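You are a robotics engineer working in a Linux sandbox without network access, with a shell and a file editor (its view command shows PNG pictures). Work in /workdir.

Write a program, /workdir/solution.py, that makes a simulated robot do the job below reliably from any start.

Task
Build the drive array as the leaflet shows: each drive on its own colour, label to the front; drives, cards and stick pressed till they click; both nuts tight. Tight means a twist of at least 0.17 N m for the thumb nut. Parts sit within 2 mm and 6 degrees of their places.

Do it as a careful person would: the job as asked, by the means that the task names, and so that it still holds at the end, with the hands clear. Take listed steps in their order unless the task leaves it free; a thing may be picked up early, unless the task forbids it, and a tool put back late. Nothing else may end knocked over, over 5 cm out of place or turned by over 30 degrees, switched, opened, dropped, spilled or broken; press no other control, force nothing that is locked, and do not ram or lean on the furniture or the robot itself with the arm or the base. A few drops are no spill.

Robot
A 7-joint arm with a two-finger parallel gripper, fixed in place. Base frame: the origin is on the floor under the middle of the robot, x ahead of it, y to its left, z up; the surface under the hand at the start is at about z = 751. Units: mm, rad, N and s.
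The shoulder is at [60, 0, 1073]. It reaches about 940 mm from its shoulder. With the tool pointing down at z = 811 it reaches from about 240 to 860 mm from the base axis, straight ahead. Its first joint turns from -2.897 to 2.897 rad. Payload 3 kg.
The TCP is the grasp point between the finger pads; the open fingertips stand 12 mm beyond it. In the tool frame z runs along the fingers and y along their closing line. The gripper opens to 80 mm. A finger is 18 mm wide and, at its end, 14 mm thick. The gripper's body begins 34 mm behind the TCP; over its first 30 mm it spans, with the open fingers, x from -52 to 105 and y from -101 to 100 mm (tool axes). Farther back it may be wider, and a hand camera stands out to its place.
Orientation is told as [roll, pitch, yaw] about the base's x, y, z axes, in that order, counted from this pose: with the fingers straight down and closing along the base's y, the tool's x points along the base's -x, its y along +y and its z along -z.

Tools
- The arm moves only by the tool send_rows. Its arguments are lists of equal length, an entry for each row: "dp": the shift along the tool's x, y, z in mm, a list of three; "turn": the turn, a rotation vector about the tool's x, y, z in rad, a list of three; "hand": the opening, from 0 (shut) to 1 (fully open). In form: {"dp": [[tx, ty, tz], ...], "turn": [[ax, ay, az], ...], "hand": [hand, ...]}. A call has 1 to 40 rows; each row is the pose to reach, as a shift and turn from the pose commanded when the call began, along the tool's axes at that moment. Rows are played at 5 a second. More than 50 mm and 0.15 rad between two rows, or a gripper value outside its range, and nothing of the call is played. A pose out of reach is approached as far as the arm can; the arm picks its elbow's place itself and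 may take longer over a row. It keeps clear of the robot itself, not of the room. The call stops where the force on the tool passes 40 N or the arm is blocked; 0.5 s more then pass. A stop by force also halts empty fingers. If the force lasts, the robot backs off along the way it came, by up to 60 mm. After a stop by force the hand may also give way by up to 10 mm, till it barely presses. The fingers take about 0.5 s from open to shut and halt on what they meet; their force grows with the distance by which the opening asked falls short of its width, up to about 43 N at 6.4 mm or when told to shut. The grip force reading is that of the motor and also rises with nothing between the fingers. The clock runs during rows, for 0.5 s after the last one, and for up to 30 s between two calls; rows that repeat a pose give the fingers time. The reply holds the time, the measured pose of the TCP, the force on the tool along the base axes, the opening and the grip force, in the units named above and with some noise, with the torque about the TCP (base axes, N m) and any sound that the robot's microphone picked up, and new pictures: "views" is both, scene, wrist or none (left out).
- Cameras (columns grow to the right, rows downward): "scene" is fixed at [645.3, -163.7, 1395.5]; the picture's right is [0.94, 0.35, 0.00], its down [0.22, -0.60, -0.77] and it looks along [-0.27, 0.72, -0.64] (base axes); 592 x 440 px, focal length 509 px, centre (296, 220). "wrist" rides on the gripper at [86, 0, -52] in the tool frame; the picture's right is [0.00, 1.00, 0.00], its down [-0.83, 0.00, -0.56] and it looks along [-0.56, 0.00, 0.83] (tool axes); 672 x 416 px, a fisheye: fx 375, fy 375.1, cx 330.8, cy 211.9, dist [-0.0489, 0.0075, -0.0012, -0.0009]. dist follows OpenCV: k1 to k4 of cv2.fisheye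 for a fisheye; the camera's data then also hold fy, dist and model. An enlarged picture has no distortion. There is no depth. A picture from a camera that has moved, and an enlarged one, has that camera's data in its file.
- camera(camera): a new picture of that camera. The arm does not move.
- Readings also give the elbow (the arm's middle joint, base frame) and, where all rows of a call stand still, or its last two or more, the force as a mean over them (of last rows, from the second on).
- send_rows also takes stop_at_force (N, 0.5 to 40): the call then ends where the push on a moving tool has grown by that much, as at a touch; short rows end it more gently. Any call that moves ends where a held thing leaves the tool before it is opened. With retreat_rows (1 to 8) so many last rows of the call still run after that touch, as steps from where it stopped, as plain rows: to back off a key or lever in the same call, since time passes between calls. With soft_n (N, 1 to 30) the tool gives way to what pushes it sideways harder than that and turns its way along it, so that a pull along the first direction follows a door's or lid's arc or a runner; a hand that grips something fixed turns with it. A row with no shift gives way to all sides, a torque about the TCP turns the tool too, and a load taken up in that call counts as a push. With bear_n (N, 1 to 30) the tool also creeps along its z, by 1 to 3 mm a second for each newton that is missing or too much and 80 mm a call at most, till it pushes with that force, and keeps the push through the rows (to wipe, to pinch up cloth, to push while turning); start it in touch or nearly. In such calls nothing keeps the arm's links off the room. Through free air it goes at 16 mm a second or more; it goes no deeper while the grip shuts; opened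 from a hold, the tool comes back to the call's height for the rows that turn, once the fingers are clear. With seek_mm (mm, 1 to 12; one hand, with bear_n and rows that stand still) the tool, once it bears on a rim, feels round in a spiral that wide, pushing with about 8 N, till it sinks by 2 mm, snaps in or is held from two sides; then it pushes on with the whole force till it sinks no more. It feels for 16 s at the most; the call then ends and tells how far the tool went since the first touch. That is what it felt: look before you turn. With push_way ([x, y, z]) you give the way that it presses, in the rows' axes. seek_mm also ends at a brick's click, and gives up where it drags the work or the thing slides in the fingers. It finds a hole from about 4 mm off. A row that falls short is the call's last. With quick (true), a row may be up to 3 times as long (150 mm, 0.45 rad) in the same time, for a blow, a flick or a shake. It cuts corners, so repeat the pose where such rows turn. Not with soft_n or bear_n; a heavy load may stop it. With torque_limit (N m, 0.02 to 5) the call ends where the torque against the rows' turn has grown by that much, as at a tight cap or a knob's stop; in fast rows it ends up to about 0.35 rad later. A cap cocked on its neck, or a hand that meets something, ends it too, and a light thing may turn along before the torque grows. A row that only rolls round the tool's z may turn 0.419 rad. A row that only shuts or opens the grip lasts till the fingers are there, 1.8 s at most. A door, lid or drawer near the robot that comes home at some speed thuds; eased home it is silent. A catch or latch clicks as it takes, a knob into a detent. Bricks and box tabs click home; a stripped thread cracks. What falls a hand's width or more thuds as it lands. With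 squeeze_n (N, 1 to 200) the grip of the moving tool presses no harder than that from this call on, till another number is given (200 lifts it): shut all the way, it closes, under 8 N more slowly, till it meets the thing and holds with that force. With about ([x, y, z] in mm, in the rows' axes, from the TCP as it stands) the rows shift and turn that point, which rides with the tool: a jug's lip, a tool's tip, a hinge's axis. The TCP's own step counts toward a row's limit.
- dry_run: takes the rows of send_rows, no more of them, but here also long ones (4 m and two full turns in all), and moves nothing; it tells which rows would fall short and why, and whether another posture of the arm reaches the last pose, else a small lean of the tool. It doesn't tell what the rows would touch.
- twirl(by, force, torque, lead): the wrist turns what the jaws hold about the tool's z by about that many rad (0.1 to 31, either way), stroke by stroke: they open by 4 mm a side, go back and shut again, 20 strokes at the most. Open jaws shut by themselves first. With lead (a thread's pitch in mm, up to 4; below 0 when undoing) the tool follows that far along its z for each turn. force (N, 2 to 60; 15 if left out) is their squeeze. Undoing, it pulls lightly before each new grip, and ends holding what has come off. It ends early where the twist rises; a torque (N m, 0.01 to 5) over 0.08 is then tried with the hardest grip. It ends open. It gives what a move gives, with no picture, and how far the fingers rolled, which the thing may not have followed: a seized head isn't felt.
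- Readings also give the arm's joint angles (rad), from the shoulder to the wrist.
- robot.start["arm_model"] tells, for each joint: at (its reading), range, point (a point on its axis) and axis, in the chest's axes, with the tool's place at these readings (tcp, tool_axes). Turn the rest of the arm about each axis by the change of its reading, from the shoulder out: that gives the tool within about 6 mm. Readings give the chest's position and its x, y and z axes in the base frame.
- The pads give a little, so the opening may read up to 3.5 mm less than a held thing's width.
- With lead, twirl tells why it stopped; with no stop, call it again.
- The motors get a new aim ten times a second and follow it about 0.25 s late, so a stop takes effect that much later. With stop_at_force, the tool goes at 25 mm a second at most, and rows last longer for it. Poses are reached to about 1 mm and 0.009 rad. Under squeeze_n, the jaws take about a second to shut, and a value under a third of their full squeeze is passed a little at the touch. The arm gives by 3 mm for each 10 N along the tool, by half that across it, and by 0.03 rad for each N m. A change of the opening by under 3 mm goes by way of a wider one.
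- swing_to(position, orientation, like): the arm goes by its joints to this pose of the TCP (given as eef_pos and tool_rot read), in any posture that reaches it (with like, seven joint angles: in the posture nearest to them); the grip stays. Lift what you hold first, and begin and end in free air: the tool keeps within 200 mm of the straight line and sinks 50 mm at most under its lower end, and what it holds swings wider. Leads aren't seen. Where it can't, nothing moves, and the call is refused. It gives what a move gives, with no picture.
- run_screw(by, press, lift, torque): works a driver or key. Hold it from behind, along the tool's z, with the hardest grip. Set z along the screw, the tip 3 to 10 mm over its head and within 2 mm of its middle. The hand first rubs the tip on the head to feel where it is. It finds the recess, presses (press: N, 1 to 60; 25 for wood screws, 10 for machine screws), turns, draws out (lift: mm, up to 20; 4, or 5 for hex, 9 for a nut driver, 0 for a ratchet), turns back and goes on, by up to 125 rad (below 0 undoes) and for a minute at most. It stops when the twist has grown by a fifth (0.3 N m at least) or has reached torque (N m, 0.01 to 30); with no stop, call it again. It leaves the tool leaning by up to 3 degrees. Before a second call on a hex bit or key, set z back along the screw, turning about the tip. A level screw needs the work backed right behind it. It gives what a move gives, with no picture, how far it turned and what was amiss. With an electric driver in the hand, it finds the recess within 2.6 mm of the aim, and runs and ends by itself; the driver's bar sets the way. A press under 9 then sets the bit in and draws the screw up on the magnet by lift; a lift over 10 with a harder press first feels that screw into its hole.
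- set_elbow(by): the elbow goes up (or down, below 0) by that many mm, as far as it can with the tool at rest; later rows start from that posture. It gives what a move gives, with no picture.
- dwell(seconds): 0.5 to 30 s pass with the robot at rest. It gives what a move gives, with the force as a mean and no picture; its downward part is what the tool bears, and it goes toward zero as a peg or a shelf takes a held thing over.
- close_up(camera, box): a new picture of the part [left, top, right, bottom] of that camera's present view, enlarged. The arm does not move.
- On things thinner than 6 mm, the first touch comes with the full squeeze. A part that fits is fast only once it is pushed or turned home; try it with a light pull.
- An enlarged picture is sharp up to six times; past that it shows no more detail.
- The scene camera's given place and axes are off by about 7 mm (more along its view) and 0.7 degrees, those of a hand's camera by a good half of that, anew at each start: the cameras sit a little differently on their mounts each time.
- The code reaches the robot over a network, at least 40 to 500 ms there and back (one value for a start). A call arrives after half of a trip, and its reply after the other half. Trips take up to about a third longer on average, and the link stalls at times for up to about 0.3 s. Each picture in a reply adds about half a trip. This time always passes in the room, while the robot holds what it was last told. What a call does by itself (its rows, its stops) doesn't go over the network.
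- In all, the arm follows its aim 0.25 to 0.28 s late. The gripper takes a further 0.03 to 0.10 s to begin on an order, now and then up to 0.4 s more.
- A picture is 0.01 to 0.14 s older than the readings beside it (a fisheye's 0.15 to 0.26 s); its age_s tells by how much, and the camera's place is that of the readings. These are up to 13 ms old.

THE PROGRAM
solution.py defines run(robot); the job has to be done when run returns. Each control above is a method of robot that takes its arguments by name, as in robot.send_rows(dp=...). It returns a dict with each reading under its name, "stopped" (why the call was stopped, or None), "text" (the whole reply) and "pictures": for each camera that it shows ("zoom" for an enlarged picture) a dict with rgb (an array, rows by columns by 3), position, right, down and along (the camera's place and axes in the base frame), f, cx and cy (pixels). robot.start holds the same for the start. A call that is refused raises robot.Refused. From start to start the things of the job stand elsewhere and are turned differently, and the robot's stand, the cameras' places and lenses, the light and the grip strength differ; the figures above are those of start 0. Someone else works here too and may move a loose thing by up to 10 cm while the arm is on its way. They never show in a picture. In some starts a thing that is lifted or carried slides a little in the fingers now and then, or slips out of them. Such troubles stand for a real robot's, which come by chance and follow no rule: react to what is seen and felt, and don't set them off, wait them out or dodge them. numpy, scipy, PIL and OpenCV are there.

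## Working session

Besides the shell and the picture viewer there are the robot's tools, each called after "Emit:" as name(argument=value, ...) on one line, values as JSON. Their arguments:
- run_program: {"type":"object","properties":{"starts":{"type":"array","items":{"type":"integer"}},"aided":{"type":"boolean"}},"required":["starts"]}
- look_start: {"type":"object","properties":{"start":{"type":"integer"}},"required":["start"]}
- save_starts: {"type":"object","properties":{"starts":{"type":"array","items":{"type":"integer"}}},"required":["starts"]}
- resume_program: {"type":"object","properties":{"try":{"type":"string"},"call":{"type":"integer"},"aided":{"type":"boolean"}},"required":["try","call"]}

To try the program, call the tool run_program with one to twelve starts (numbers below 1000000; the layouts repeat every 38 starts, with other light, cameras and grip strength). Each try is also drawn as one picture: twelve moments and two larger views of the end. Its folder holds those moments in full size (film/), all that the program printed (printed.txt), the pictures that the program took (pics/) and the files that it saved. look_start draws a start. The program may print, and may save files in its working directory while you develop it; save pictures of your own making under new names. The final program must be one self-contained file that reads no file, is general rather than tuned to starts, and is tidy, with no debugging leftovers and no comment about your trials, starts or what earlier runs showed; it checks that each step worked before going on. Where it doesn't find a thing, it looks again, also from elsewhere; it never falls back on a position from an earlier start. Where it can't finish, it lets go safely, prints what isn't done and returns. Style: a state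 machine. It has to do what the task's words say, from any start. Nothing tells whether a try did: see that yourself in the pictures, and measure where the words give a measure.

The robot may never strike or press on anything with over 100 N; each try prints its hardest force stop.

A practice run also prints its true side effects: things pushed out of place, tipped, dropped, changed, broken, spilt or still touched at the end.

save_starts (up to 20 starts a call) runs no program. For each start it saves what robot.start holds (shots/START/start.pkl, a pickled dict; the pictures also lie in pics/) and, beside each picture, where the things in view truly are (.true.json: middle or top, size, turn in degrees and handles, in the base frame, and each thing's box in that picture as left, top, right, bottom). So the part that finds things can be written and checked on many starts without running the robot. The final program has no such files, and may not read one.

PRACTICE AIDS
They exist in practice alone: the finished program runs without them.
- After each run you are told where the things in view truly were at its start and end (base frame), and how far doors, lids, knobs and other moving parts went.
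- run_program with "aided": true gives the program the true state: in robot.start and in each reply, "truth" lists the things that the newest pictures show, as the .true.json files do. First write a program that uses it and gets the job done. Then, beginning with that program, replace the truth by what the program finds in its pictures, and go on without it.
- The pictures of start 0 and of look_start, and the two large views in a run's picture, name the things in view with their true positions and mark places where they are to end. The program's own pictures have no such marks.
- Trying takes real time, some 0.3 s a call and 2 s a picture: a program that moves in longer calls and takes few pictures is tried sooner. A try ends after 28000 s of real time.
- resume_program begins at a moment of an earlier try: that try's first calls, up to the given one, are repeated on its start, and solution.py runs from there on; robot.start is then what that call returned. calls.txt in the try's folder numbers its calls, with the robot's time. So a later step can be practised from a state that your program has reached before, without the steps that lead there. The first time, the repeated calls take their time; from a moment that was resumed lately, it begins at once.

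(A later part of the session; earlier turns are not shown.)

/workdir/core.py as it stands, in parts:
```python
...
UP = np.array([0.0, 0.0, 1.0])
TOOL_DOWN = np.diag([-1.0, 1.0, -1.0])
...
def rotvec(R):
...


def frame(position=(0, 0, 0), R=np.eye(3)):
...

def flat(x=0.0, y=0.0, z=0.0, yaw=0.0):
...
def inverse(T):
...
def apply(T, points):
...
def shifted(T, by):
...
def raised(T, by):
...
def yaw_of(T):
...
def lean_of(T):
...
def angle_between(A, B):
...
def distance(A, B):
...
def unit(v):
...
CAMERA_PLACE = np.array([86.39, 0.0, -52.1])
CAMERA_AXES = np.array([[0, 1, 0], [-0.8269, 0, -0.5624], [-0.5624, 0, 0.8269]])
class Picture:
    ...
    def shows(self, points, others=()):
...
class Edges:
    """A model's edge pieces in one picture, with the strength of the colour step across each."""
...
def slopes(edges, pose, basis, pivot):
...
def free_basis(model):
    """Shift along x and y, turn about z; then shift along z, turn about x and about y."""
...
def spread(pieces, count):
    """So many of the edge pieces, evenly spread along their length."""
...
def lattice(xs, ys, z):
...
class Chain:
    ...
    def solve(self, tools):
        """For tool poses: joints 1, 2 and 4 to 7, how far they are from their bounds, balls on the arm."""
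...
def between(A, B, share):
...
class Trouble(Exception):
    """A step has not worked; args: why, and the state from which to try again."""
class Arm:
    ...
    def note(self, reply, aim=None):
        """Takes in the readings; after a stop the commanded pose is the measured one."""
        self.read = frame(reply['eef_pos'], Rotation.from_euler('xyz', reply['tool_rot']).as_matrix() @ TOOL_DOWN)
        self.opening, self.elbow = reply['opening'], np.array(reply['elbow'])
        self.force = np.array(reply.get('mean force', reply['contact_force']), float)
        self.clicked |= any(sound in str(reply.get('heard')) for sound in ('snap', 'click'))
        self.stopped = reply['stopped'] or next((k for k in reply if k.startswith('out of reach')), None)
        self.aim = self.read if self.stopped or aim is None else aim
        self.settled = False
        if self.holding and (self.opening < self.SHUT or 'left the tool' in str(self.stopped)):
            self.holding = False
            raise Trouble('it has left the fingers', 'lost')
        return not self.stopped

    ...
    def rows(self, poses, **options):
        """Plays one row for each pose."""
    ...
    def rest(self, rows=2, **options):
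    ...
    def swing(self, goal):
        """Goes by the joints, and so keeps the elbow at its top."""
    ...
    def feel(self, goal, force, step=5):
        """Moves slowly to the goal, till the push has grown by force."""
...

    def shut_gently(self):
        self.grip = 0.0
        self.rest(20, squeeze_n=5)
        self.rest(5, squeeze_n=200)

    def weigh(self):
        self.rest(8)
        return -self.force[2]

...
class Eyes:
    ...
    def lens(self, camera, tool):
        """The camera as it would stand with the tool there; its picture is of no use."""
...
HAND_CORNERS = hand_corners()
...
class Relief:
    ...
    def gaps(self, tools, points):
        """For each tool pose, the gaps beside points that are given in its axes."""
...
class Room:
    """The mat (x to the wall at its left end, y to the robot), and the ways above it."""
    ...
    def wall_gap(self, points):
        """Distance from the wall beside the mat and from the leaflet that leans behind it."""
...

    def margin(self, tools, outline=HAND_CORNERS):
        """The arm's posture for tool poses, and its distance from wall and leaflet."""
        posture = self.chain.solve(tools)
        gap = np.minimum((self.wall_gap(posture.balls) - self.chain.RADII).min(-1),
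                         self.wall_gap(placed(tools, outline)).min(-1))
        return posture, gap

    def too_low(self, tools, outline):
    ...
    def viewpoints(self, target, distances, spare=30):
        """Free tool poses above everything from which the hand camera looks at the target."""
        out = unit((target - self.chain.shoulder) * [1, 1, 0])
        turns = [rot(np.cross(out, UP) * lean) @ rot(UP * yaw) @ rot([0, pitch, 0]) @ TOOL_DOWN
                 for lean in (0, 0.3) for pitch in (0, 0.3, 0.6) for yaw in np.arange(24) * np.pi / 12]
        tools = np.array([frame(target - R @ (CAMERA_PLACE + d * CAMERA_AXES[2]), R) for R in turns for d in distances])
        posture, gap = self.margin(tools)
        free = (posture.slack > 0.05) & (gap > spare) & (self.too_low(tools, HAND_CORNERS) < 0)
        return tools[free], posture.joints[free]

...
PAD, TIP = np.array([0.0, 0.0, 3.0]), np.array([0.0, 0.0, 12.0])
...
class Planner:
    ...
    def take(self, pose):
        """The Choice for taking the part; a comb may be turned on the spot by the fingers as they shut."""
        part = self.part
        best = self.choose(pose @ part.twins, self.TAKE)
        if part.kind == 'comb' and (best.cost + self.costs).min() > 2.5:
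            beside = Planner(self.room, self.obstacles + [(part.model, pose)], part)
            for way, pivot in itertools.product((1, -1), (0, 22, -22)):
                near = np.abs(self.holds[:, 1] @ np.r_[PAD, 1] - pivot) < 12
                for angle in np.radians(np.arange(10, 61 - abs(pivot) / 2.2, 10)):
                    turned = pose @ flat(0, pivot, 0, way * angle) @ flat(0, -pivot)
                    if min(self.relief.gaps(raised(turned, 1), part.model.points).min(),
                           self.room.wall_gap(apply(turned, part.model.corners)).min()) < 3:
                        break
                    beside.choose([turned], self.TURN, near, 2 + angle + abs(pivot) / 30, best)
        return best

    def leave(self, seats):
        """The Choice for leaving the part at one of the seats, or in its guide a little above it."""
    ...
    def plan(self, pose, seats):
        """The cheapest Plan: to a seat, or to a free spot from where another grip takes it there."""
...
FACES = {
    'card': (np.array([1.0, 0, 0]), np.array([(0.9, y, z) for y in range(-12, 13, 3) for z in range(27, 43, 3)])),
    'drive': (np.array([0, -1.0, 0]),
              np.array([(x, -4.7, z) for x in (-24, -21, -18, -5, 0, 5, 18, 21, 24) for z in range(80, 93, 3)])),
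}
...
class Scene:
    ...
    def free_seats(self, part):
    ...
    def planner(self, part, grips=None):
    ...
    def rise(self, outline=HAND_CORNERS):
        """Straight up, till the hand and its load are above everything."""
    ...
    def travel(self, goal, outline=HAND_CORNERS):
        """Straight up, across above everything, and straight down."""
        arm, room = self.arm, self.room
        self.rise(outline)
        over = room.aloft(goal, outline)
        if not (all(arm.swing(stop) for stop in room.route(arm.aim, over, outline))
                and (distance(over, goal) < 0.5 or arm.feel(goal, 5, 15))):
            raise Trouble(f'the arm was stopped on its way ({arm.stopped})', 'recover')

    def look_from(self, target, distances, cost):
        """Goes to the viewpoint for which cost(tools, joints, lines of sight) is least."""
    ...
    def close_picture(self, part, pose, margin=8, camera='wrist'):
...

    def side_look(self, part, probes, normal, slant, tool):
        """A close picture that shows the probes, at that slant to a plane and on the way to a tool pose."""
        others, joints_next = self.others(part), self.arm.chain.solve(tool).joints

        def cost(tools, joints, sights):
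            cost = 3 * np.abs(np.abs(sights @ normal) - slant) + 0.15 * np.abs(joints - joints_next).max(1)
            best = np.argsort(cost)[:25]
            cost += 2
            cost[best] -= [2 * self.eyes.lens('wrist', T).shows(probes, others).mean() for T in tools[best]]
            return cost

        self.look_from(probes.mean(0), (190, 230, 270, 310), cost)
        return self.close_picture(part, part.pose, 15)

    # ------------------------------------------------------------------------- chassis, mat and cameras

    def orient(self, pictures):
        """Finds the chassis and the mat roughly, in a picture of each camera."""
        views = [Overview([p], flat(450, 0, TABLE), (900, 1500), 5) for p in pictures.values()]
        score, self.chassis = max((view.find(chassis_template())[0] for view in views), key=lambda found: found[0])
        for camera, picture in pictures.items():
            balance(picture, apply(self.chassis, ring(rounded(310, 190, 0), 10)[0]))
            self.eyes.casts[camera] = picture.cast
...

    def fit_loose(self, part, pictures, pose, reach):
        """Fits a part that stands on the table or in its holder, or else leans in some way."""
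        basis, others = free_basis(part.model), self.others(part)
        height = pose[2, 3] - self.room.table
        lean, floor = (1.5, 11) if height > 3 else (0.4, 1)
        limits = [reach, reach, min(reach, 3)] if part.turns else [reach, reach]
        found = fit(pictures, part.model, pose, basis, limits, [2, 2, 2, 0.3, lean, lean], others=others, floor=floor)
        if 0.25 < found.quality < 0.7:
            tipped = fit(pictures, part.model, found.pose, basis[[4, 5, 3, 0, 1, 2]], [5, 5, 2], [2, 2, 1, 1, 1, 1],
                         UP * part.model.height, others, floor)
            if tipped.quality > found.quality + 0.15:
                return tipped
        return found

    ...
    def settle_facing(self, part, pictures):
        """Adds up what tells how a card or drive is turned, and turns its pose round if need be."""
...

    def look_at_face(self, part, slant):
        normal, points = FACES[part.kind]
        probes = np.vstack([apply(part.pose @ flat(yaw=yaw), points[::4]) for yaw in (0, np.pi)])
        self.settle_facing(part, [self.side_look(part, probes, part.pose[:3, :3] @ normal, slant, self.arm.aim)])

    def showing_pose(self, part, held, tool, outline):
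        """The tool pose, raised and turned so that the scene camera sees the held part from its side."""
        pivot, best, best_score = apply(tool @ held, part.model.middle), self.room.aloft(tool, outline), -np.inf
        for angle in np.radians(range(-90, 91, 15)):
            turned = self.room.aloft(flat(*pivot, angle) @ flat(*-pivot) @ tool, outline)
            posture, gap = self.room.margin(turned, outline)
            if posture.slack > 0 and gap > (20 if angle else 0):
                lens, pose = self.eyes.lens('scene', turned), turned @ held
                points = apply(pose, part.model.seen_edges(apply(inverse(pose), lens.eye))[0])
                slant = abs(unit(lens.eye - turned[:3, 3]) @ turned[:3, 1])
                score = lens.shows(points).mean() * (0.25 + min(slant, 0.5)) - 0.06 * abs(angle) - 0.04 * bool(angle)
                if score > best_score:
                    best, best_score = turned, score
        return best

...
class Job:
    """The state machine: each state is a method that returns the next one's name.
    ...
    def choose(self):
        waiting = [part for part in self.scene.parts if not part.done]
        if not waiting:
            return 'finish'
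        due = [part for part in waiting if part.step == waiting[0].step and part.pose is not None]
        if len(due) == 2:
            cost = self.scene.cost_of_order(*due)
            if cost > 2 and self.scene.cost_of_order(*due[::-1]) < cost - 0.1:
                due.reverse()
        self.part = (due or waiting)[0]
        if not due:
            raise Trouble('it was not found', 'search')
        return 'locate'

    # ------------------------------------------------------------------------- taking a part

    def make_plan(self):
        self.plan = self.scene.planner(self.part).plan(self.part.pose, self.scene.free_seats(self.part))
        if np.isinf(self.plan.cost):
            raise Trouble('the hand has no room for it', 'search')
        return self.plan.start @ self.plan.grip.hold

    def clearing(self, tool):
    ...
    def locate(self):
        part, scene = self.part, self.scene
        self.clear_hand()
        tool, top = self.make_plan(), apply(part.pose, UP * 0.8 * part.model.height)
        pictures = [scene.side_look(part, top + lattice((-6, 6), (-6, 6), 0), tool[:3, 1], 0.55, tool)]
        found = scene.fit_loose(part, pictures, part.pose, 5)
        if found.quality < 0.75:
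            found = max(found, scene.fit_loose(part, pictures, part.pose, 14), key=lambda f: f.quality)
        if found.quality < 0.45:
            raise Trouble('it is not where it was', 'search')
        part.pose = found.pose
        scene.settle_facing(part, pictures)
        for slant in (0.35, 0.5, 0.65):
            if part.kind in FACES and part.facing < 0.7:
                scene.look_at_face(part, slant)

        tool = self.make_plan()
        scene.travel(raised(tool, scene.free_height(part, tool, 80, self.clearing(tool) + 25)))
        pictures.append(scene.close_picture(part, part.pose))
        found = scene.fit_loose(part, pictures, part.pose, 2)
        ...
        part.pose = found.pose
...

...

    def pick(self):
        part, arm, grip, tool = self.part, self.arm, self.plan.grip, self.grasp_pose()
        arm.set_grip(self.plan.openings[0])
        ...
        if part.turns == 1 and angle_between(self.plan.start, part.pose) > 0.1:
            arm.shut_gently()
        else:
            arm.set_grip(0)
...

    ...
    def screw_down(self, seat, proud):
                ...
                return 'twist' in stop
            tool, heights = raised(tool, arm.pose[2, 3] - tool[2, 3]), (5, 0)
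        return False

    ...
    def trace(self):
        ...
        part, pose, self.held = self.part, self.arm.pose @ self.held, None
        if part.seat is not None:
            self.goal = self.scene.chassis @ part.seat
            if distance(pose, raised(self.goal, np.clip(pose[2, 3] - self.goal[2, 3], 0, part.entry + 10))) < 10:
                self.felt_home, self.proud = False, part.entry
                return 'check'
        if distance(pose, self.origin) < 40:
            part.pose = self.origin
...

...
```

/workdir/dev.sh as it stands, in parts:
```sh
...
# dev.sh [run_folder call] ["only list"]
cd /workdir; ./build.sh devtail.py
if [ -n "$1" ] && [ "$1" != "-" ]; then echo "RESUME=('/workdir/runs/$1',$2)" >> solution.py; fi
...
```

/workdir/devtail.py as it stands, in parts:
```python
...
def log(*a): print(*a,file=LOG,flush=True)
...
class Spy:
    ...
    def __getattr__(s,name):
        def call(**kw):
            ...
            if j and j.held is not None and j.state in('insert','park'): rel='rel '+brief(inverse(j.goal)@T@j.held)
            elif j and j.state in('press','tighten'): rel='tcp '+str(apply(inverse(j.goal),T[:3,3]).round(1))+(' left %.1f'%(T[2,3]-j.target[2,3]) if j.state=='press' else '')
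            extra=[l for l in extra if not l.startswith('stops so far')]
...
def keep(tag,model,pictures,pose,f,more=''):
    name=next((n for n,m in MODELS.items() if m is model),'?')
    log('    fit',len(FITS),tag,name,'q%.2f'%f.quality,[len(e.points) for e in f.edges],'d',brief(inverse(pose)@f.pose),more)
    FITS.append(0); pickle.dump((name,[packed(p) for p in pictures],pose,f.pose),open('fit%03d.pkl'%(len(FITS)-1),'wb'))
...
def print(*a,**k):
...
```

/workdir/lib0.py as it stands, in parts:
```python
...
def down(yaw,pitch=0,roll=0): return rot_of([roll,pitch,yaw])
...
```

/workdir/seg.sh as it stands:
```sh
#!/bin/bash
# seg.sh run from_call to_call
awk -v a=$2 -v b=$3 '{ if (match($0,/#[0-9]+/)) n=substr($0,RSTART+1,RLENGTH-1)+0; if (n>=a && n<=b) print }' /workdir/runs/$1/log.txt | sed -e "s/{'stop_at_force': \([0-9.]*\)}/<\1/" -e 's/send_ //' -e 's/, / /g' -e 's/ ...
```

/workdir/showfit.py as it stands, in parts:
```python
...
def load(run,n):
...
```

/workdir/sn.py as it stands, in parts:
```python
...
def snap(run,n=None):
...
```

```bash
cd /workdir && ./seg.sh 028_start30 1 330 | grep -vE "^ #[0-9]+ [0-9]+ F|<5 F|^#[0-9]+ (pick|carry|align|release|check|choose|examine|insert)" | cut -c1-140 | head -130
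```

```text
#27 survey (26s)
 fit 0 chassis q1.00 [283] d [-0.8 -13.8 16.6] r[0. -0.4 0.2] 
 fit 1 chassis q1.00 [283] d [-0.1 -0.1 0.1] r[-0. 0. 0.] 
mount {'wrist': array([0.19 5.18 0.23 0.71 -0.82 -0.44]) 'scene': array([0.42 -3.61 -14.15 -3.51 5.82 -3.37])} chassis [478. 390.2 751.7] r[
 at purple battery [479.7 100. 751.9] r[1.5 -1.9 153.1] 
 at memory card [695. 281.4 757.2] r[-2.7 0.1 133.3] 
 at red controller card [649. 294.2 757.7] r[0. -2.8 -46.6] 2.0
 at dust filter [725.6 248.4 757.7] r[-0. -0.1 -47.1] 
 at orange stick [658.3 215.1 757.6] r[-0.2 1. 134.5] 
 at fan [620. 125.6 751.9] r[-0.1 -0.5 -138.6] 
 at first comb [233.3 685.8 751.2] r[-0.3 -0.5 -35.1] 
 at second comb [53.2 646.3 751.3] r[-0. 0.2 -69.9] 
 at first sleeve [353.4 425.7 751.6] r[-0.3 -0.5 125.6] 
 at second sleeve [237.1 602.1 751.3] r[-0.7 -0.8 132.9] 
 at green drive [382.9 570.6 757.6] r[0.2 0.3 -61.7] 
 at blue drive [331.1 542.3 758.] r[0.3 -0.1 -62.5] 2.89
 at yellow drive [305. 527.9 757.8] r[0.2 -0.4 -61.7] 2.69
 at red drive [357.7 555.9 757.6] r[0.1 -0.4 -62.7] 0.65
 at top plate [177. 460.3 751.1] r[0.2 0.7 -142.5] 
 at first thumb nut [350.9 217.8 751.5] r[-1.1 1.7 131.2] 
 at second thumb nut [78.7 498.3 751.3] r[-2.8 -0.5 135.6] 
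#55 locate memory card (97s)
 fit 2 loose memory q0.96 [38] d [-0.9 3.9 0.] r[-0.1 -1. -0.4] 
 fit 3 loose memory q0.91 [38 26] d [0.3 -0.2 0.] r[-0.4 -0.5 0.] 
 fit 4 loose memory q0.91 [30] d [-0.5 -0. -0.] r[-0. -0.3 1.5] 
 plan 1.3 w68 lean7 pad [0. 0. 22.] [80. 76.] True z14 
 TRUTH #69k white dust filter [722. 246. 788.] -47.0 0
 TRUTH #69k red controller card [642. 295. 790.] -47.0 2
 fit 5 held memory q0.92 [46 35] d [-0.7 -0.1 0.9] r[-0.1 0.5 -0.1] nom q0.92 [-0.7 -0.1 0.9]
 fit 6 chassis q0.99 [69] d [-0.4 -0.3 0.] r[0. 0. 0.] 
 #84 8 <16.0 F [-2.4 -1.4 0.4] o 66.9 rel [0.1 -0.1 0.1] r[-0.1 -0.2 0.2] heard: snap
 fit 7 seated memory q0.97 [40 45] d [-0.3 0.1 0.3] r[-0. 0.1 -0.1] 96 67 62 29
#90 locate purple battery (154s)
 fit 8 loose battery q0.80 [87] d [-0.9 -0.7 0.] r[0.3 0.4 -1.4] 
 fit 9 loose battery q0.90 [87 92] d [0.2 0.2 -0.2] r[0.3 0.6 0.7] 
 fit 10 loose battery q1.00 [92] d [-0.1 0.2 0.1] r[0.2 0.2 -0.1] 
 plan 0.6 w18 lean14 pad [0. 0. 25.5] [31.8 25.8] True z14 
 HELD #105k purple cache battery [-0.3 -0.5 0. 0. -0.4]
 fit 11 held battery q0.89 [75 57] d [0.2 0.5 -0.] r[0.6 0. -0.] nom q0.89 [0.2 0.5 -0.]
 fit 12 chassis q0.98 [238] d [0.4 0.4 0.] r[-0. -0. -0.] 
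 #119 13 <16.0 F [-0.6 -0.4 -0.9] o 17.7 rel [-0.7 -1. -0.1] r[0. 0.1 -0.1] 
 #120 7 <16.0 F [-0.3 0.0 1.5] o 17.4 rel [-0.6 -1.2 -0.1] r[0. 0.1 -0.2] STOP
 fit 13 seated battery q0.88 [87 76] d [-0.3 -0.3 -0.4] r[0.4 -0.1 0.2] 88 70 68 66
#126 locate red controller card (212s)
 fit 14 loose card q0.99 [85] d [0.5 -4.5 -0.] r[-0.8 -0.2 -0.3] 
 fit 15 loose card q0.88 [85 46] d [-0.2 -0. 0.2] r[0.8 -0.7 -0.3] 
 fit 16 loose card q1.00 [46] d [-0.3 -0.1 0.] r[-0.1 0.3 0.] 
 plan 1.0 w2 lean14 pad [0. 31.4 40.] [15.6 9.6] True z14 turn0 3.0
 HELD #141k red controller card [-4. 0.2 1.5 0. 0.3]
 fit 17 held card q0.93 [60 92] d [-0.2 -1. 0.8] r[-1.2 -0. -0.1] nom q0.93 [-0.2 -1. 0.8]
 fit 18 chassis q0.99 [212] d [-0.5 -0.2 -0.] r[0. -0. -0.1] 
 #155 8 <6.98 F [-0.3 1.2 4.3] o 0.5 rel [0.5 1.1 5.2] r[-0.2 -0.3 0.3] 
 HELD #156 insert red controller card [-4. -0.8 0.6 2. -0.]
 #156 13 <16 F [0.3 1.8 0.4] o 0.5 rel [0.6 1. 0.7] r[-0.7 -0.1 -0.] heard: snap | STOP
 fit 19 seated card q0.96 [46 88] d [0.3 -0.6 1.9] r[-1.6 -0. -0.1] 96 96 79 70
#162 locate dust filter (276s)
 fit 20 loose filter q0.92 [58] d [-0.3 -5.4 -0.] r[0.1 -0.2 -0.] 
 fit 21 loose filter q0.98 [58 48] d [0. 0.3 -0.1] r[-0. 0. 0.1] 
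 fit 22 loose filter q1.00 [48] d [-0.3 -0. -0.1] r[-0. 0.4 0.] 
 plan 0.3 w60 lean0 pad [0. 0. 44.] [73.7 67.7] True z14 
 HELD #177k white dust filter [-0.5 0.2 0.4 0. -0.]
 fit 23 held filter q0.86 [54 48] d [-0.3 0.1 0.2] r[0. 0. -0.] nom q0.86 [-0.3 0.1 0.2]
 fit 24 chassis q1.00 [18] d [0.2 0.4 0.] r[0. 0. 0.1] 
 #191 14 <16.0 F [-0.1 0.7 0.9] o 59.3 rel [0.1 -0. 0.1] r[-0. -0. -0.2] 
 #192 8 <16.0 F [-1.3 -3.7 12.4] o 59.3 rel [-0.4 -0.1 -0.4] r[-0. 0.1 -0.2] 
 fit 25 seated filter q0.61 [48 58] d [-0.8 0.5 9.] r[0. 0.8 -0.2] 58 49 44 61
#198 locate orange stick (330s)
 fit 26 loose stick q0.99 [51] d [0.5 2.3 0.] r[-2.1 0.2 3.4] 
 fit 27 loose stick q0.76 [51 56] d [-0.1 -0.4 -0.] r[-1.2 0.4 -2.2] 
 fit 28 loose stick q0.68 [55] d [-0.7 -0.4 0.] r[-0.7 1.1 -2.4] 
 plan 0.2 w8 lean0 pad [2.5 0. 31.] [22. 16.] True z14 
 fit 29 held stick q0.77 [43 35] d [0.8 0.2 0.7] r[-0. -0.2 -0.] nom q0.77 [0.8 0.2 0.7]
 fit 30 chassis q1.00 [76] d [0.4 -0.3 0.] r[0. 0. 0.] 
 #227 7 <16.0 F [2.4 1.1 1.6] o 7.7 rel [-0.6 -0.6 8.7] r[0.3 0.3 -0.1] 
 #228 3 {'bear_n': 10 'seek_mm': 4 'push_way': [-0.0 -0.0 1.0]} F [1.54 -0.2 6.88] o 7.7 rel [-0.6 -0.2 1.1] r[0.3 -0. -0.1] the tool went s
 fit 31 seated stick q0.86 [51 50] d [0. -0.1 -0.1] r[0.4 -0.3 -0.2] 85 79 60 60
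#234 locate fan (385s)
 fit 32 loose fan q0.98 [70] d [-0.9 0. 0.1] r[-0.1 0.3 -1.1] 
 fit 33 loose fan q0.99 [70 58] d [-0.3 -0.7 -0.5] r[-0.2 0.1 0.5] 
 fit 34 loose fan q1.00 [58] d [0. -0. 0.] r[0. 0. 0.1] 
 plan 0.7 w60 lean7 pad [0. 0. 36.] [73.7 67.7] True z14 
 HELD #249k black fan [0. 0.4 1.1 0. 0.2]
 fit 35 held fan q0.94 [52 59] d [0.3 0.2 0.] r[-0. -0.1 0.1] nom q0.94 [0.3 0.2 0.]
 fit 36 chassis q1.00 [156] d [-0.3 0.6 -0.] r[0. -0. 0.] 
 #263 13 <16.0 F [2.8 -2.5 0.6] o 59.7 rel [-0.8 -0.1 1.3] r[-0.1 -0.3 -0.1] 
 #264 9 <16.0 F [1.6 -1.5 0.7] o 59.7 rel [-0.5 -0.2 -0.2] r[-0.1 -0.1 -0.] STOP
 fit 37 seated fan q0.87 [38 57] d [0.1 -0.2 -0.5] r[0.2 -0.6 -0.1] 86 32 33 29
#270 locate first comb (453s)
 fit 38 loose comb q0.99 [108] d [-0.1 -0.2 -0.] r[0.1 -0.1 -0.2] 
 fit 39 loose comb q0.95 [108 84] d [0.5 0. 0.4] r[0. -0.1 -0.] 
 fit 40 loose comb q0.93 [84] d [0.1 -0.2 -0.2] r[-0. -0. 0.] 
 plan 2.9 w20 lean7 pad [2.3 -33. 44.] [34. 25.5] True z34 turn0 
 HELD #285k guide comb [2.4 -0.5 0.9 0. 0.4]
 fit 41 held comb q0.92 [84 123] d [0.3 -0.2 -0.3] r[-0.2 -0.1 -0.1] nom q0.92 [0.3 -0.2 -0.3]
 fit 42 chassis q0.98 [139] d [0.2 -0.6 0.] r[-0. 0. 0.] 
 #299 20 <6.0 F [-0.5 -0.7 1.4] o 19.6 rel [0.1 -0. 121.1] r[-0.1 0.2 0.2] STOP
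 #300 3 {'bear_n': 6.0 'seek_mm': 4 'push_way': [-0.12 -0.0 0.99]} F [-0.25 -0.03 0.06] o 19.6 rel [0.1 -0.2 40.6] r[-0.9 -0.4 1.1] the tool
 #302 7 <6.0 F [0.2 1.4 -1.5] o 19.6 rel [0.1 -0.4 20.6] r[-0.6 -0.4 1.1] 
 HELD #303 release guide comb [1.6 0.5 -20. 0. -1.2]
 fit 43 seated comb q0.99 [65 88] d [-0.4 0.3 -0.3] r[-0.1 -0.1 -0.1] 99 57 45 48 43 39 36 41
#308 locate second comb (534s)
TROUBLE second comb: the hand has no room for it
#308 search (536s)
 at second comb [53.2 646.3 751.3] r[-0. 0.2 -69.9] 
 at first sleeve [353.4 425.7 751.6] r[-0.3 -0.5 125.6] 
 at second sleeve [237.1 602.1 751.3] r[-0.7 -0.8 132.9] 
 at green drive [382.9 570.6 757.6] r[0.2 0.3 -61.7] 
 at blue drive [331.1 542.3 758.] r[0.3 -0.1 -62.5] 2.89
 at yellow drive [305. 527.9 757.8] r[0.2 -0.4 -61.7] 2.69
 at red drive [357.7 555.9 757.6] r[0.1 -0.4 -62.7] 0.65
 at top plate [177. 460.3 751.1] r[0.2 0.7 -142.5] 
 at first thumb nut [350.9 217.8 751.5] r[-1.1 1.7 131.2] 
 at second thumb nut [78.7 498.3 751.3] r[-2.8 -0.5 135.6] 
#329 locate second comb (559s)
TROUBLE second comb: the hand has no room for it
#329 search (561s)
 at second comb [53.2 646.3 751.3] r[-0. 0.2 -69.9] 
 at first sleeve [353.4 425.7 751.6] r[-0.3 -0.5 125.6] 
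 at second sleeve [237.1 602.1 751.3] r[-0.7 -0.8 132.9] 
 at green drive [382.9 570.6 757.6] r[0.2 0.3 -61.7] 
 at blue drive [331.1 542.3 758.] r[0.3 -0.1 -62.5] 2.89
 at yellow drive [305. 527.9 757.8] r[0.2 -0.4 -61.7] 2.69
 at red drive [357.7 555.9 757.6] r[0.1 -0.4 -62.7] 0.65
 at top plate [177. 460.3 751.1] r[0.2 0.7 -142.5] 
 at first thumb nut [350.9 217.8 751.5] r[-1.1 1.7 131.2] 
 at second thumb nut [78.7 498.3 751.3] r[-2.8 -0.5 135.6] 
```

```bash
cd /workdir && ./seg.sh 028_start30 55 72 | cut -c1-130; cat sn.py; cat > t24.py <<'EOF'
from sn import *
EOF
ls runs/028_start30/snap3*
```

```text
#55 choose (94s)
#55 locate memory card (97s)
 fit 2 loose memory q0.96 [38] d [-0.9 3.9 0.] r[-0.1 -1. -0.4] 
 fit 3 loose memory q0.91 [38 26] d [0.3 -0.2 0.] r[-0.4 -0.5 0.] 
 fit 4 loose memory q0.91 [30] d [-0.5 -0. -0.] r[-0. -0.3 1.5] 
 plan 1.3 w68 lean7 pad [0. 0. 22.] [80. 76.] True z14 
#62 pick (110s)
 #63 3 F [0.03 0.04 -0.16] o 79.9 
 #64 8 F [-0.11 0.13 -0.08] o 79.9 
 TRUTH #69k white dust filter [722. 246. 788.] -47.0 0
 TRUTH #69k red controller card [642. 295. 790.] -47.0 2
 #69 3 F [0.08 0.05 0.13] o 66.9 
 #71 8 F [0.15 0.05 -0.03] o 66.9 
#71 carry (118s)
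from showfit import *
import glob,re
np.set_printoptions(precision=2,suppress=True,linewidth=200)
def unpacked(v):
    p=Picture.__new__(Picture); vars(p).update(v); p.rgb=cv2.imdecode(v['jpg'],1); return p
def snaps(run): return sorted(int(re.findall(r'snap(\d+)',f)[0]) for f in glob.glob('runs/%s/snap*.pkl'%run))[1:]
def snap(run,n=None):
    z=pickle.load(open('runs/%s/snap0.pkl'%run,'rb')); d=pickle.load(open('runs/%s/snap%d.pkl'%(run,n or snaps(run)[0]),'rb'))
    d['pics']=[unpacked(v) for v in z['pics']]; d['start']=z['start']
    d['scenepic']=Picture(z['start']['pictures']['scene'],np.eye(4),d['eyes']['mounts']['scene'],[])
    return d
def sheet(ims,w=3):
    while len(ims)%w: ims.append(ims[0]*0)
    Image.fromarray(np.vstack([np.hstack(ims[i:i+w]) for i in range(0,len(ims),w)])).save('tmp/v.png')
runs/028_start30/snap304.pkl
runs/028_start30/snap308.pkl
runs/028_start30/snap329.pkl
runs/028_start30/snap350.pkl
runs/028_start30/snap371.pkl
runs/028_start30/snap392.pkl
runs/028_start30/snap399.pkl
```

```bash
cd /workdir && python3 showfit.py 028_start30 2 4 && cat >> sn.py <<'EOF'
class FakeRobot:
    def __init__(s,start): s.start=start
def job_at(run,n):
    d=snap(run,n); job=Job(FakeRobot(d['start'])); vars(job.arm).update(d['arm']); vars(job).update(d['job']); sc=job.scene; vars(sc).update(d['scene']); vars(sc.eyes).update(d['eyes'])
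    sc.room=Room(job.arm.chain,d['mat']); sc.room.leaflet=d['leaflet']; sc.pictures=d['pics']; order=[]
    for v in d['parts']:
        p=next(p for p in sc.parts if p.name==v['name']); vars(p).update({k:x for k,x in v.items() if k not in('entry','click','seats','weight','early')}); order.append(p)
    if d['part'] is not None: job.part=order[d['part']]
    return job
def brief(T): return '%s r%s'%(T[:3,3].round(1),np.degrees(rotvec(T[:3,:3])).round(1))
EOF
cat > t24.py <<'EOF'
from sn import *
j=job_at('028_start30',308); sc=j.scene; p=j.part
print(brief(inverse(sc.room.mat)@p.pose), brief(sc.room.mat), brief(inverse(sc.room.mat)@sc.room.leaflet))
R=pickle.load(open('tmp/rooms.pkl','rb'))[30]; print(brief(R[0]),brief(inverse(R[0])@R[1]))
pl=sc.planner(p); t=pl.take(p.pose); l=pl.leave(sc.free_seats(p)); print(t.cost.min(), l.cost.min(), sc.room.wall_gap(apply(p.pose,p.model.corners)).min())
for q in sc.parts:
    if not q.done: print(q.name,brief(inverse(sc.room.mat)@q.pose))
EOF
python3 t24.py
```

```text
[407.9  66.4  -0.4] r[ -0.2  -0.1 155.2] [388.4 404.5 751.7] r[  0.    0.  134.9] [ -95.1 -242.7    0. ] r[0.  0.  7.1]
[381.3 392.6 752. ] r[  0.    0.  135.2] [ -89.3 -271.7    0. ] r[0.  0.  7.2]
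inf 0.0 -3.0285140159409707
second comb [407.9  66.4  -0.4] r[ -0.2  -0.1 155.2]
first sleeve [39.7  9.8 -0. ] r[-0.4  0.1 -9.3]
second sleeve [246.8 -32.5  -0.4] r[-0.8  0.3 -2.1]
green drive [ 121.5 -113.5    5.9] r[ -0.5   0.1 163.3]
blue drive [138.  -56.8   6.3] r[ -0.    0.5 162.6]
yellow drive [146.2 -28.2   6.1] r[  0.4   0.4 163.4]
red drive [128.8 -85.2   6. ] r[  0.4   0.3 162.4]
top plate [188.8 110.2  -0.6] r[-0.6 -0.1 82.6]
first thumb nut [-105.6  158.3   -0.2] r[ 0.9  1.3 -3.8]
second thumb nut [285.2 152.9  -0.3] r[-1.2  1.9  0.6]
```

View /workdir/tmp/v.png

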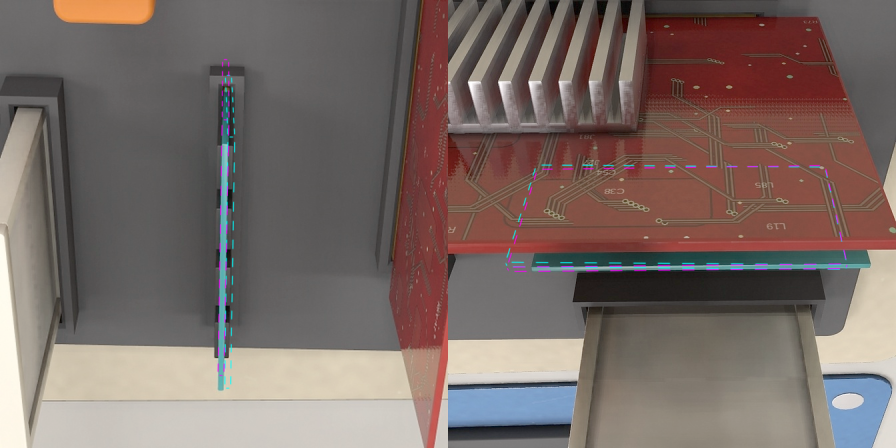

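```bash
cd /workdir && n=$(grep -n "locate .* thumb nut" runs/028_start30/log.txt | head -1 | sed 's/.*#\([0-9]*\) .*/\1/'); W=250 ./seg.sh 028_start30 $n 900 | grep -vE "^ #[0-9]+ [0-9]+ F|^#[0-9]+ (pick|carry|align|release|choose|examine|insert)|loose|<5 F.*rel|   at " | sed -e "s/{'by'[^}]*}//" -e 's/fingers rolled/rolled/' | cut -c1-170 | head -70
```

```text
#756 locate first thumb nut (1366s)
 plan 0.7 w24 lean14 pad [0. 0. 15.5] [38. 32.] True z135 
 HELD #771k thumb nut [0.3 -0.3 1.2 0. 57.2]
 fit 100 held nut q0.76 [56 30] d [0.1 -0.6 -0.3] r[-0.1 -0. -0.] nom q0.76 [0.1 -0.6 -0.3]
 fit 101 chassis q0.76 [46] d [1.5 -0.5 0.] r[0. 0. -0.4] 
 #785 10 <6.0 F [-0.5 1.0 -0.5] o 23.2 rel [-0.7 0.1 7.9] r[-0.1 0.1 -0.] STOP
 HELD #786 release thumb nut [0.6 -0.6 -1.1 0. 58.9]
#787 check (1413s)
 fit 102 seated nut q0.89 [56 60] d [0.1 -0.4 5.5] r[0.5 -0.7 -0.] 29 81 88 68 28 37
#791 tighten (1417s)
 #792 swing 0 F [-0.2 0.1 0.3] o 79.5 tcp [-0.9 0.1 69.5] 
 #794 5 <5 F [0.3 -0.7 -0.1] o 34.2 tcp [-0.6 0.1 49.1] 
 #795 2 <5 F [-0.1 -0.4 0.2] o 34.2 tcp [-0. -0.5 39.9] 
 #796 2 <5 F [0.9 1.0 0.4] o 34.2 tcp [0.3 -0.2 30.1] 
 #797 2 <5 F [0.6 -0.2 -0.6] o 34.2 tcp [0.2 -0.5 24.3] 
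 #798 twirl 0  F [-0.18 0.21 0.12] o 37.5 tcp [-0.1 -0.6 22.1] rolled: 12.566 | strokes: 5
 #799 27 <5 F [0.1 0.3 -0.5] o 37.5 tcp [-1. -1.5 25.7] out of reach approached as far as the arm can: row 17 (row 17: joint 2 7 at its end (1 is at the shoulder); short 
TROUBLE first thumb nut: it has not come tight
#799 check (1466s)
 fit 103 seated nut q0.94 [57 60] d [-0.1 -0.2 3.4] r[0.9 0.9 -0.] 74 93 82 36 39 40
#803 tighten (1469s)
 #804 swing 0 F [0.5 0.0 0.3] o 79.9 tcp [-0.9 0.9 67.2] 
 #806 5 <5 F [0.9 0.1 -0.7] o 33.9 tcp [0.3 0.3 45.9] 
 #807 2 <5 F [-0.2 0.3 -0.4] o 33.9 tcp [0.2 0.3 38.7] 
 #808 2 <5 F [0.0 0.2 0.0] o 33.9 tcp [0.5 -0.1 29.4] 
 #809 2 <5 F [-0.8 0.2 -0.2] o 33.9 tcp [0.5 -0. 22.7] 
 TRUTH #810 tighten thumb nut [443. 365. 899.] 96.0 0
 #810 twirl 0  F [-0.16 0.02 -0.15] o 37.0 tcp [0.1 -0.6 20.7] rolled: 12.566 | strokes: 5
 #811 27 <5 F [0.0 0.8 -0.4] o 37.0 tcp [0.6 -0.1 24.] out of reach approached as far as the arm can: row 17 (row 17: joint 7 at its end (1 is at the shoulder); short by 
TROUBLE first thumb nut: it has not come tight
#811 check (1515s)
 fit 104 seated nut q0.86 [58 60] d [-0.3 -0.3 1.5] r[0.7 1.8 -0.1] 85 86 34 39 42
#815 tighten (1518s)
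 #816 swing 0 F [-0.4 0.4 -0.3] o 80.0 tcp [-0.9 0.7 65.3] 
 #818 5 <5 F [0.8 0.0 0.7] o 33.9 tcp [0.1 0. 44.5] 
 #819 2 <5 F [1.2 0.2 -0.2] o 33.9 tcp [0.6 0.3 36.3] 
 #820 3 <5 F [-0.7 1.0 0.1] o 33.9 tcp [-0.3 -0.7 26.4] 
 #821 2 <5 F [-0.2 -1.0 0.0] o 33.9 tcp [-0.1 0.6 21.1] 
 TRUTH #822 tighten thumb nut [444. 365. 897.] 104.0 0
 #822 twirl 0  F [0.1 -0.06 -0.03] o 37.0 tcp [0.1 -0.9 18.4] rolled: 12.566 | strokes: 5
 #823 27 <5 F [0.5 -0.4 -0.4] o 37.0 tcp [-0.6 1.4 21.1] out of reach approached as far as the arm can: row 17 (row 17: joint 7 at its end (1 is at the shoulder); short b
TROUBLE first thumb nut: it has not come tight
#823 check (1569s)
 fit 105 seated nut q0.82 [57 59] d [-0.1 -0.3 -0.7] r[1.8 0.6 -0.] 82 19 34 40
#827 tighten (1572s)
 #828 swing 0 F [1.1 -0.4 2.1] o 80.0 tcp [-30.2 -106.7 16.4] stopped: the force on the tool passed its limit at 40 N (the readings are from after the stop); the commande
TROUBLE first thumb nut: the arm was stopped on its way (the force on the tool passed its limit at 40 N (the readings are from after the stop); the commanded pose is now 
#828 recover (1573s)
#829 search (1575s)
 at first thumb nut [442.6 365. 885.9] r[1.5 1.1 36.1] 
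 at second thumb nut [78.7 498.3 751.3] r[-2.8 -0.5 135.6] 
#852 locate first thumb nut (1593s)
 plan 0.7 w24 lean0 pad [0. 0. 15.5] [38. 32.] True z135 
 HELD #866k thumb nut [0.5 0.5 1.1 0. 23.8]
 #866 5 <5 F [0.7 -0.5 0.6] o 23.0 STOP
TROUBLE first thumb nut: it did not come free of its holder
#869 give_up (1608s)
TROUBLE Not done: first thumb nut second thumb nut
```

```bash
cd /workdir && cat > ed.py <<'EOF'
def sub(path, old, new, count=1):
    path='/workdir/'+path; s=open(path).read(); assert old in s, (path, old); open(path,'w').write(s.replace(old,new,count))
def span(path, start, end, new):
    path='/workdir/'+path; s=open(path).read(); i=s.index(start); k=s.index(end,i) if end else len(s); open(path,'w').write(s[:i]+new+s[k:])
J,A,S,P,R,V,M,F='src/70_job.py','src/40_arm.py','src/60_sight.py','src/55_parts.py','src/50_room.py','src/30_vision.py','src/20_models.py','src/35_finder.py'
EOF
python3 - <<'EOF'
from ed import *
span(S,"    def side_look(self","    # ------------------------------------------------------------------------- chassis",'''    def side_look(self, part, merit, next_tool):
        """A close picture of a part, from where merit(camera) is high and the next tool pose is near."""
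        following = self.arm.chain.solve(next_tool).joints
        self.look_from(apply(part.pose, UP * 0.7 * part.model.height), (190, 230, 270, 310), lambda tools, joints, _: (
            0.15 * np.abs(joints - following).max(1) - [merit(self.eyes.lens('wrist', T)) for T in tools]))
        return self.close_picture(part, part.pose, 15)

    def look_at(self, part, next_tool):
        """A close picture whose edges fix the part's place on the table well in every direction."""
        model, others, floor = part.model, self.others(part), self.floor(part.pose)

        def merit(lens):
            edges = Edges(lens, model, part.pose, 0, others, floor)
            J = slopes(edges, part.pose, free_basis(model)[:2], model.middle)
            return 0.7 * np.log(np.linalg.eigvalsh(J.T * edges.weight @ J)[0] + 0.3)

        return self.side_look(part, merit, next_tool)

''')
span(S,"    def look_at_face(self","    def showing_pose",'''    def look_at_face(self, part, slant):
        (normal, points), others = FACES[part.kind], self.others(part)
        probes = np.vstack([apply(part.pose @ flat(yaw=yaw), points[::4]) for yaw in (0, np.pi)])

        def merit(lens):
            return 2 * lens.shows(probes, others).mean() - 3 * abs(abs(lens.axes[2] @ part.pose[:3, :3] @ normal) - slant)

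        self.settle_facing(part, [self.side_look(part, merit, self.arm.aim)])

''')
sub(S,'''        basis, others = free_basis(part.model), self.others(part)
        height = pose[2, 3] - self.room.table
        lean, floor = (1.5, 11) if height > 3 else (0.4, 1)
''','''        basis, others, floor = free_basis(part.model), self.others(part), self.floor(pose)
        lean = 1.5 if floor > 1 else 0.4
''')
sub(S,'''    def fit_loose(self''','''    def floor(self, pose):
        """How much of a part's foot is out of sight: little on the table, more in a holder."""
        return 11 if pose[2, 3] > self.room.table + 3 else 1

    def fit_loose(self''')
sub(S,'''        self.rise(outline)
        over =''','''        self.rise(outline)
        if abs(arm.joints[2]) > 0.4 and arm.feel(raised(arm.aim, 80), 8, 15):
            arm.swing(arm.aim)
        over =''')
sub(S,'"""Straight up, across above everything, and straight down."""','"""Straight up, across above everything, and straight down; a drifted elbow is righted high up."""')
sub(A,"self.opening, self.elbow = reply['opening'], np.array(reply['elbow'])","self.opening, self.elbow, self.joints = reply['opening'], np.array(reply['elbow']), reply['joint angles']")
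span(A,"    def shut_gently","    def weigh","")
span(R,"        tools = np.array([frame(target - R",None,'''        tools = np.array([[frame(target - R @ (CAMERA_PLACE + d * CAMERA_AXES[2]), R) for d in distances] for R in turns])
        posture, gap = self.margin(tools)
        free = (posture.slack > 0.05) & (gap > spare) & (self.too_low(tools, HAND_CORNERS) < 0)
        nearest = free & (free.cumsum(1) == 1)
        return tools[nearest], posture.joints[nearest]
''')
sub(R,'''    def margin(self''','''    def off_wall(self, model, pose):
        """The shift that takes a thing clear of the wall."""
        return -self.mat[:3, 0] * max(0.0, 4 - self.wall_gap(apply(pose, model.corners)).min())

    def margin(self''')
sub(P,'''                    if min(self.relief.gaps(raised(turned, 1), part.model.points).min(),
                           self.room.wall_gap(apply(turned, part.model.corners)).min()) < 3:
''','''                    if self.relief.gaps(shifted(turned, UP + self.room.off_wall(part.model, turned)), part.model.points).min() < 3:
''')
sub(J,'''        tool, top = self.make_plan(), apply(part.pose, UP * 0.8 * part.model.height)
        pictures = [scene.side_look(part, top + lattice((-6, 6), (-6, 6), 0), tool[:3, 1], 0.55, tool)]
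''','''        pictures = [scene.look_at(part, self.make_plan())]
''')
sub(J,"            arm.shut_gently()\n","            self.draw_round()\n")
sub(J,'''    def pick(self):
''','''    def draw_round(self):
        """Shuts the fingers lightly on a part that stands aslant between them, and draws it off the wall as it turns."""
        part, arm, start, tool = self.part, self.arm, self.plan.start, self.arm.aim
        for share in np.linspace(0, 1, 7):
            pose = between(part.pose, start, share)
            slant = angle_between(pose, start)
            arm.grip = min(arm.grip, self.plan.grip.width / np.cos(slant) + 20 * np.tan(slant))
            arm.rows([shifted(tool, self.scene.room.off_wall(part.model, pose))] * 3, squeeze_n=5)
        arm.grip = 0.0
        arm.rest(5)
        arm.rest(5, squeeze_n=200)

    def pick(self):
''')
sub(J,"            tool, heights = raised(tool, arm.pose[2, 3] - tool[2, 3]), (5, 0)\n","""            turn = flat(*seat[:2, 3], arm.pose[2, 3], yaw_of(arm.pose @ frame(R=TOOL_DOWN)))
            tool, heights = turn @ frame(R=TOOL_DOWN), (5, 0)
""")
sub(J,"""            raise Trouble('it was not found', 'search')
        return 'locate'
""","""            raise Trouble('it was not found', 'search')
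        return 'check' if self.over_seat(self.part.pose) else 'locate'

    def over_seat(self, pose):
        \"\"\"Whether the part, at that pose, is in or on the seat that it was last taken to.\"\"\"
        part = self.part
        if part.seat is None:
            return False
        self.goal, self.proud, self.felt_home = self.scene.chassis @ part.seat, part.entry, False
        return distance(pose, raised(self.goal, np.clip(pose[2, 3] - self.goal[2, 3], 0, part.entry + 10))) < 10
""")
span(J,"        if part.seat is not None:\n            self.goal = self.scene.chassis @ part.seat\n            if distance","        if distance(pose, self.origin)","        if self.over_seat(pose):\n            return 'check'\n")
sub('devtail.py',"if j.state=='press' else '')","if j.state=='press' else ' q%s'%np.round(r['joint angles'],1) if name=='twirl' else '')")
sub('devtail.py',"brief(inverse(pose)@f.pose),more)","brief(inverse(pose)@f.pose),more,'s%.2f'%f.spread[:2].max())")
EOF
./dev.sh; python3 lint.py core.py; cat > t24.py <<'EOF'
from sn import *
import time
j=job_at('028_start30',308); sc=j.scene; p=j.part
j.make_plan(); r=j.plan; h=r.grip.hold
print(r.cost,np.degrees(lean_of(h)),apply(h,PAD),r.openings,r.seated,np.degrees(angle_between(r.start,p.pose)),brief(inverse(sc.room.mat)@r.start),sc.room.off_wall(p.model,r.start))
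j=job_at('028_start30',55); sc=j.scene
def travel(T,o=None): 
    global last; last=T
sc.travel=travel; sc.close_picture=lambda *a:None
for p in sc.parts:
    j.part=p; t=time.time()
    try: sc.look_at(p,j.make_plan() if p.step==2 else sc.arm.aim)
    except Trouble: continue
    eye=apply(inverse(p.pose),apply(last,CAMERA_PLACE))-p.model.middle
    print(p.name,'%.1fs'%(time.time()-t),unit(eye),np.linalg.norm(eye).round())
EOF
python3 t24.py
```

```text
undefined set()
unused ['run']
unknown attrs {'mean'}
unread attrs set()
free gather {'others', 'pictures', 'model', 'floor'}
free posed {'start', 'pictures', 'basis'}
free misfit {'sets', 'doubt', 'posed'}
free pair {'posts'}
free merit {'others', 'model', 'part', 'floor'}
free merit {'probes', 'normal', 'part', 'slant', 'others'}
long [1256, 1613]
8.631555984692575 36.0 [ 2.3  0.  44. ] (np.float64(80.0), np.float64(34.0)) False 50.0 [407.9  66.4  -0.4] r[ -0.1  -0.2 105.2] [ 19.95 -19.99  -0.  ]
purple battery 1.4s [0.3  0.04 0.95] 278.0
memory card 1.3s [-0.51  0.25  0.82] 275.0
red controller card 0.6s [-0.42 -0.27  0.87] 241.0
dust filter 0.7s [-0.52 -0.16  0.84] 280.0
orange stick 0.5s [-0.01  0.29  0.96] 279.0
fan 0.5s [ 0.25 -0.13  0.96] 281.0
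first comb 0.3s [-0.22 -0.16  0.96] 282.0
second comb 0.1s [0.49 0.23 0.84] 280.0
first sleeve 0.5s [-0.   -0.01  1.  ] 281.0
second sleeve 0.5s [-0.01 -0.02  1.  ] 281.0
green drive 0.5s [-0.25 -0.45  0.86] 209.0
blue drive 0.6s [-0.24 -0.45  0.86] 209.0
yellow drive 0.5s [ 0.02 -0.51  0.86] 209.0
red drive 0.5s [-0.23 -0.45  0.86] 209.0
top plate 0.5s [ 0.28 -0.05  0.96] 274.0
first thumb nut 0.3s [-0.03  0.01  1.  ] 274.0
second thumb nut 0.4s [-0.03 -0.02  1.  ] 274.0
```

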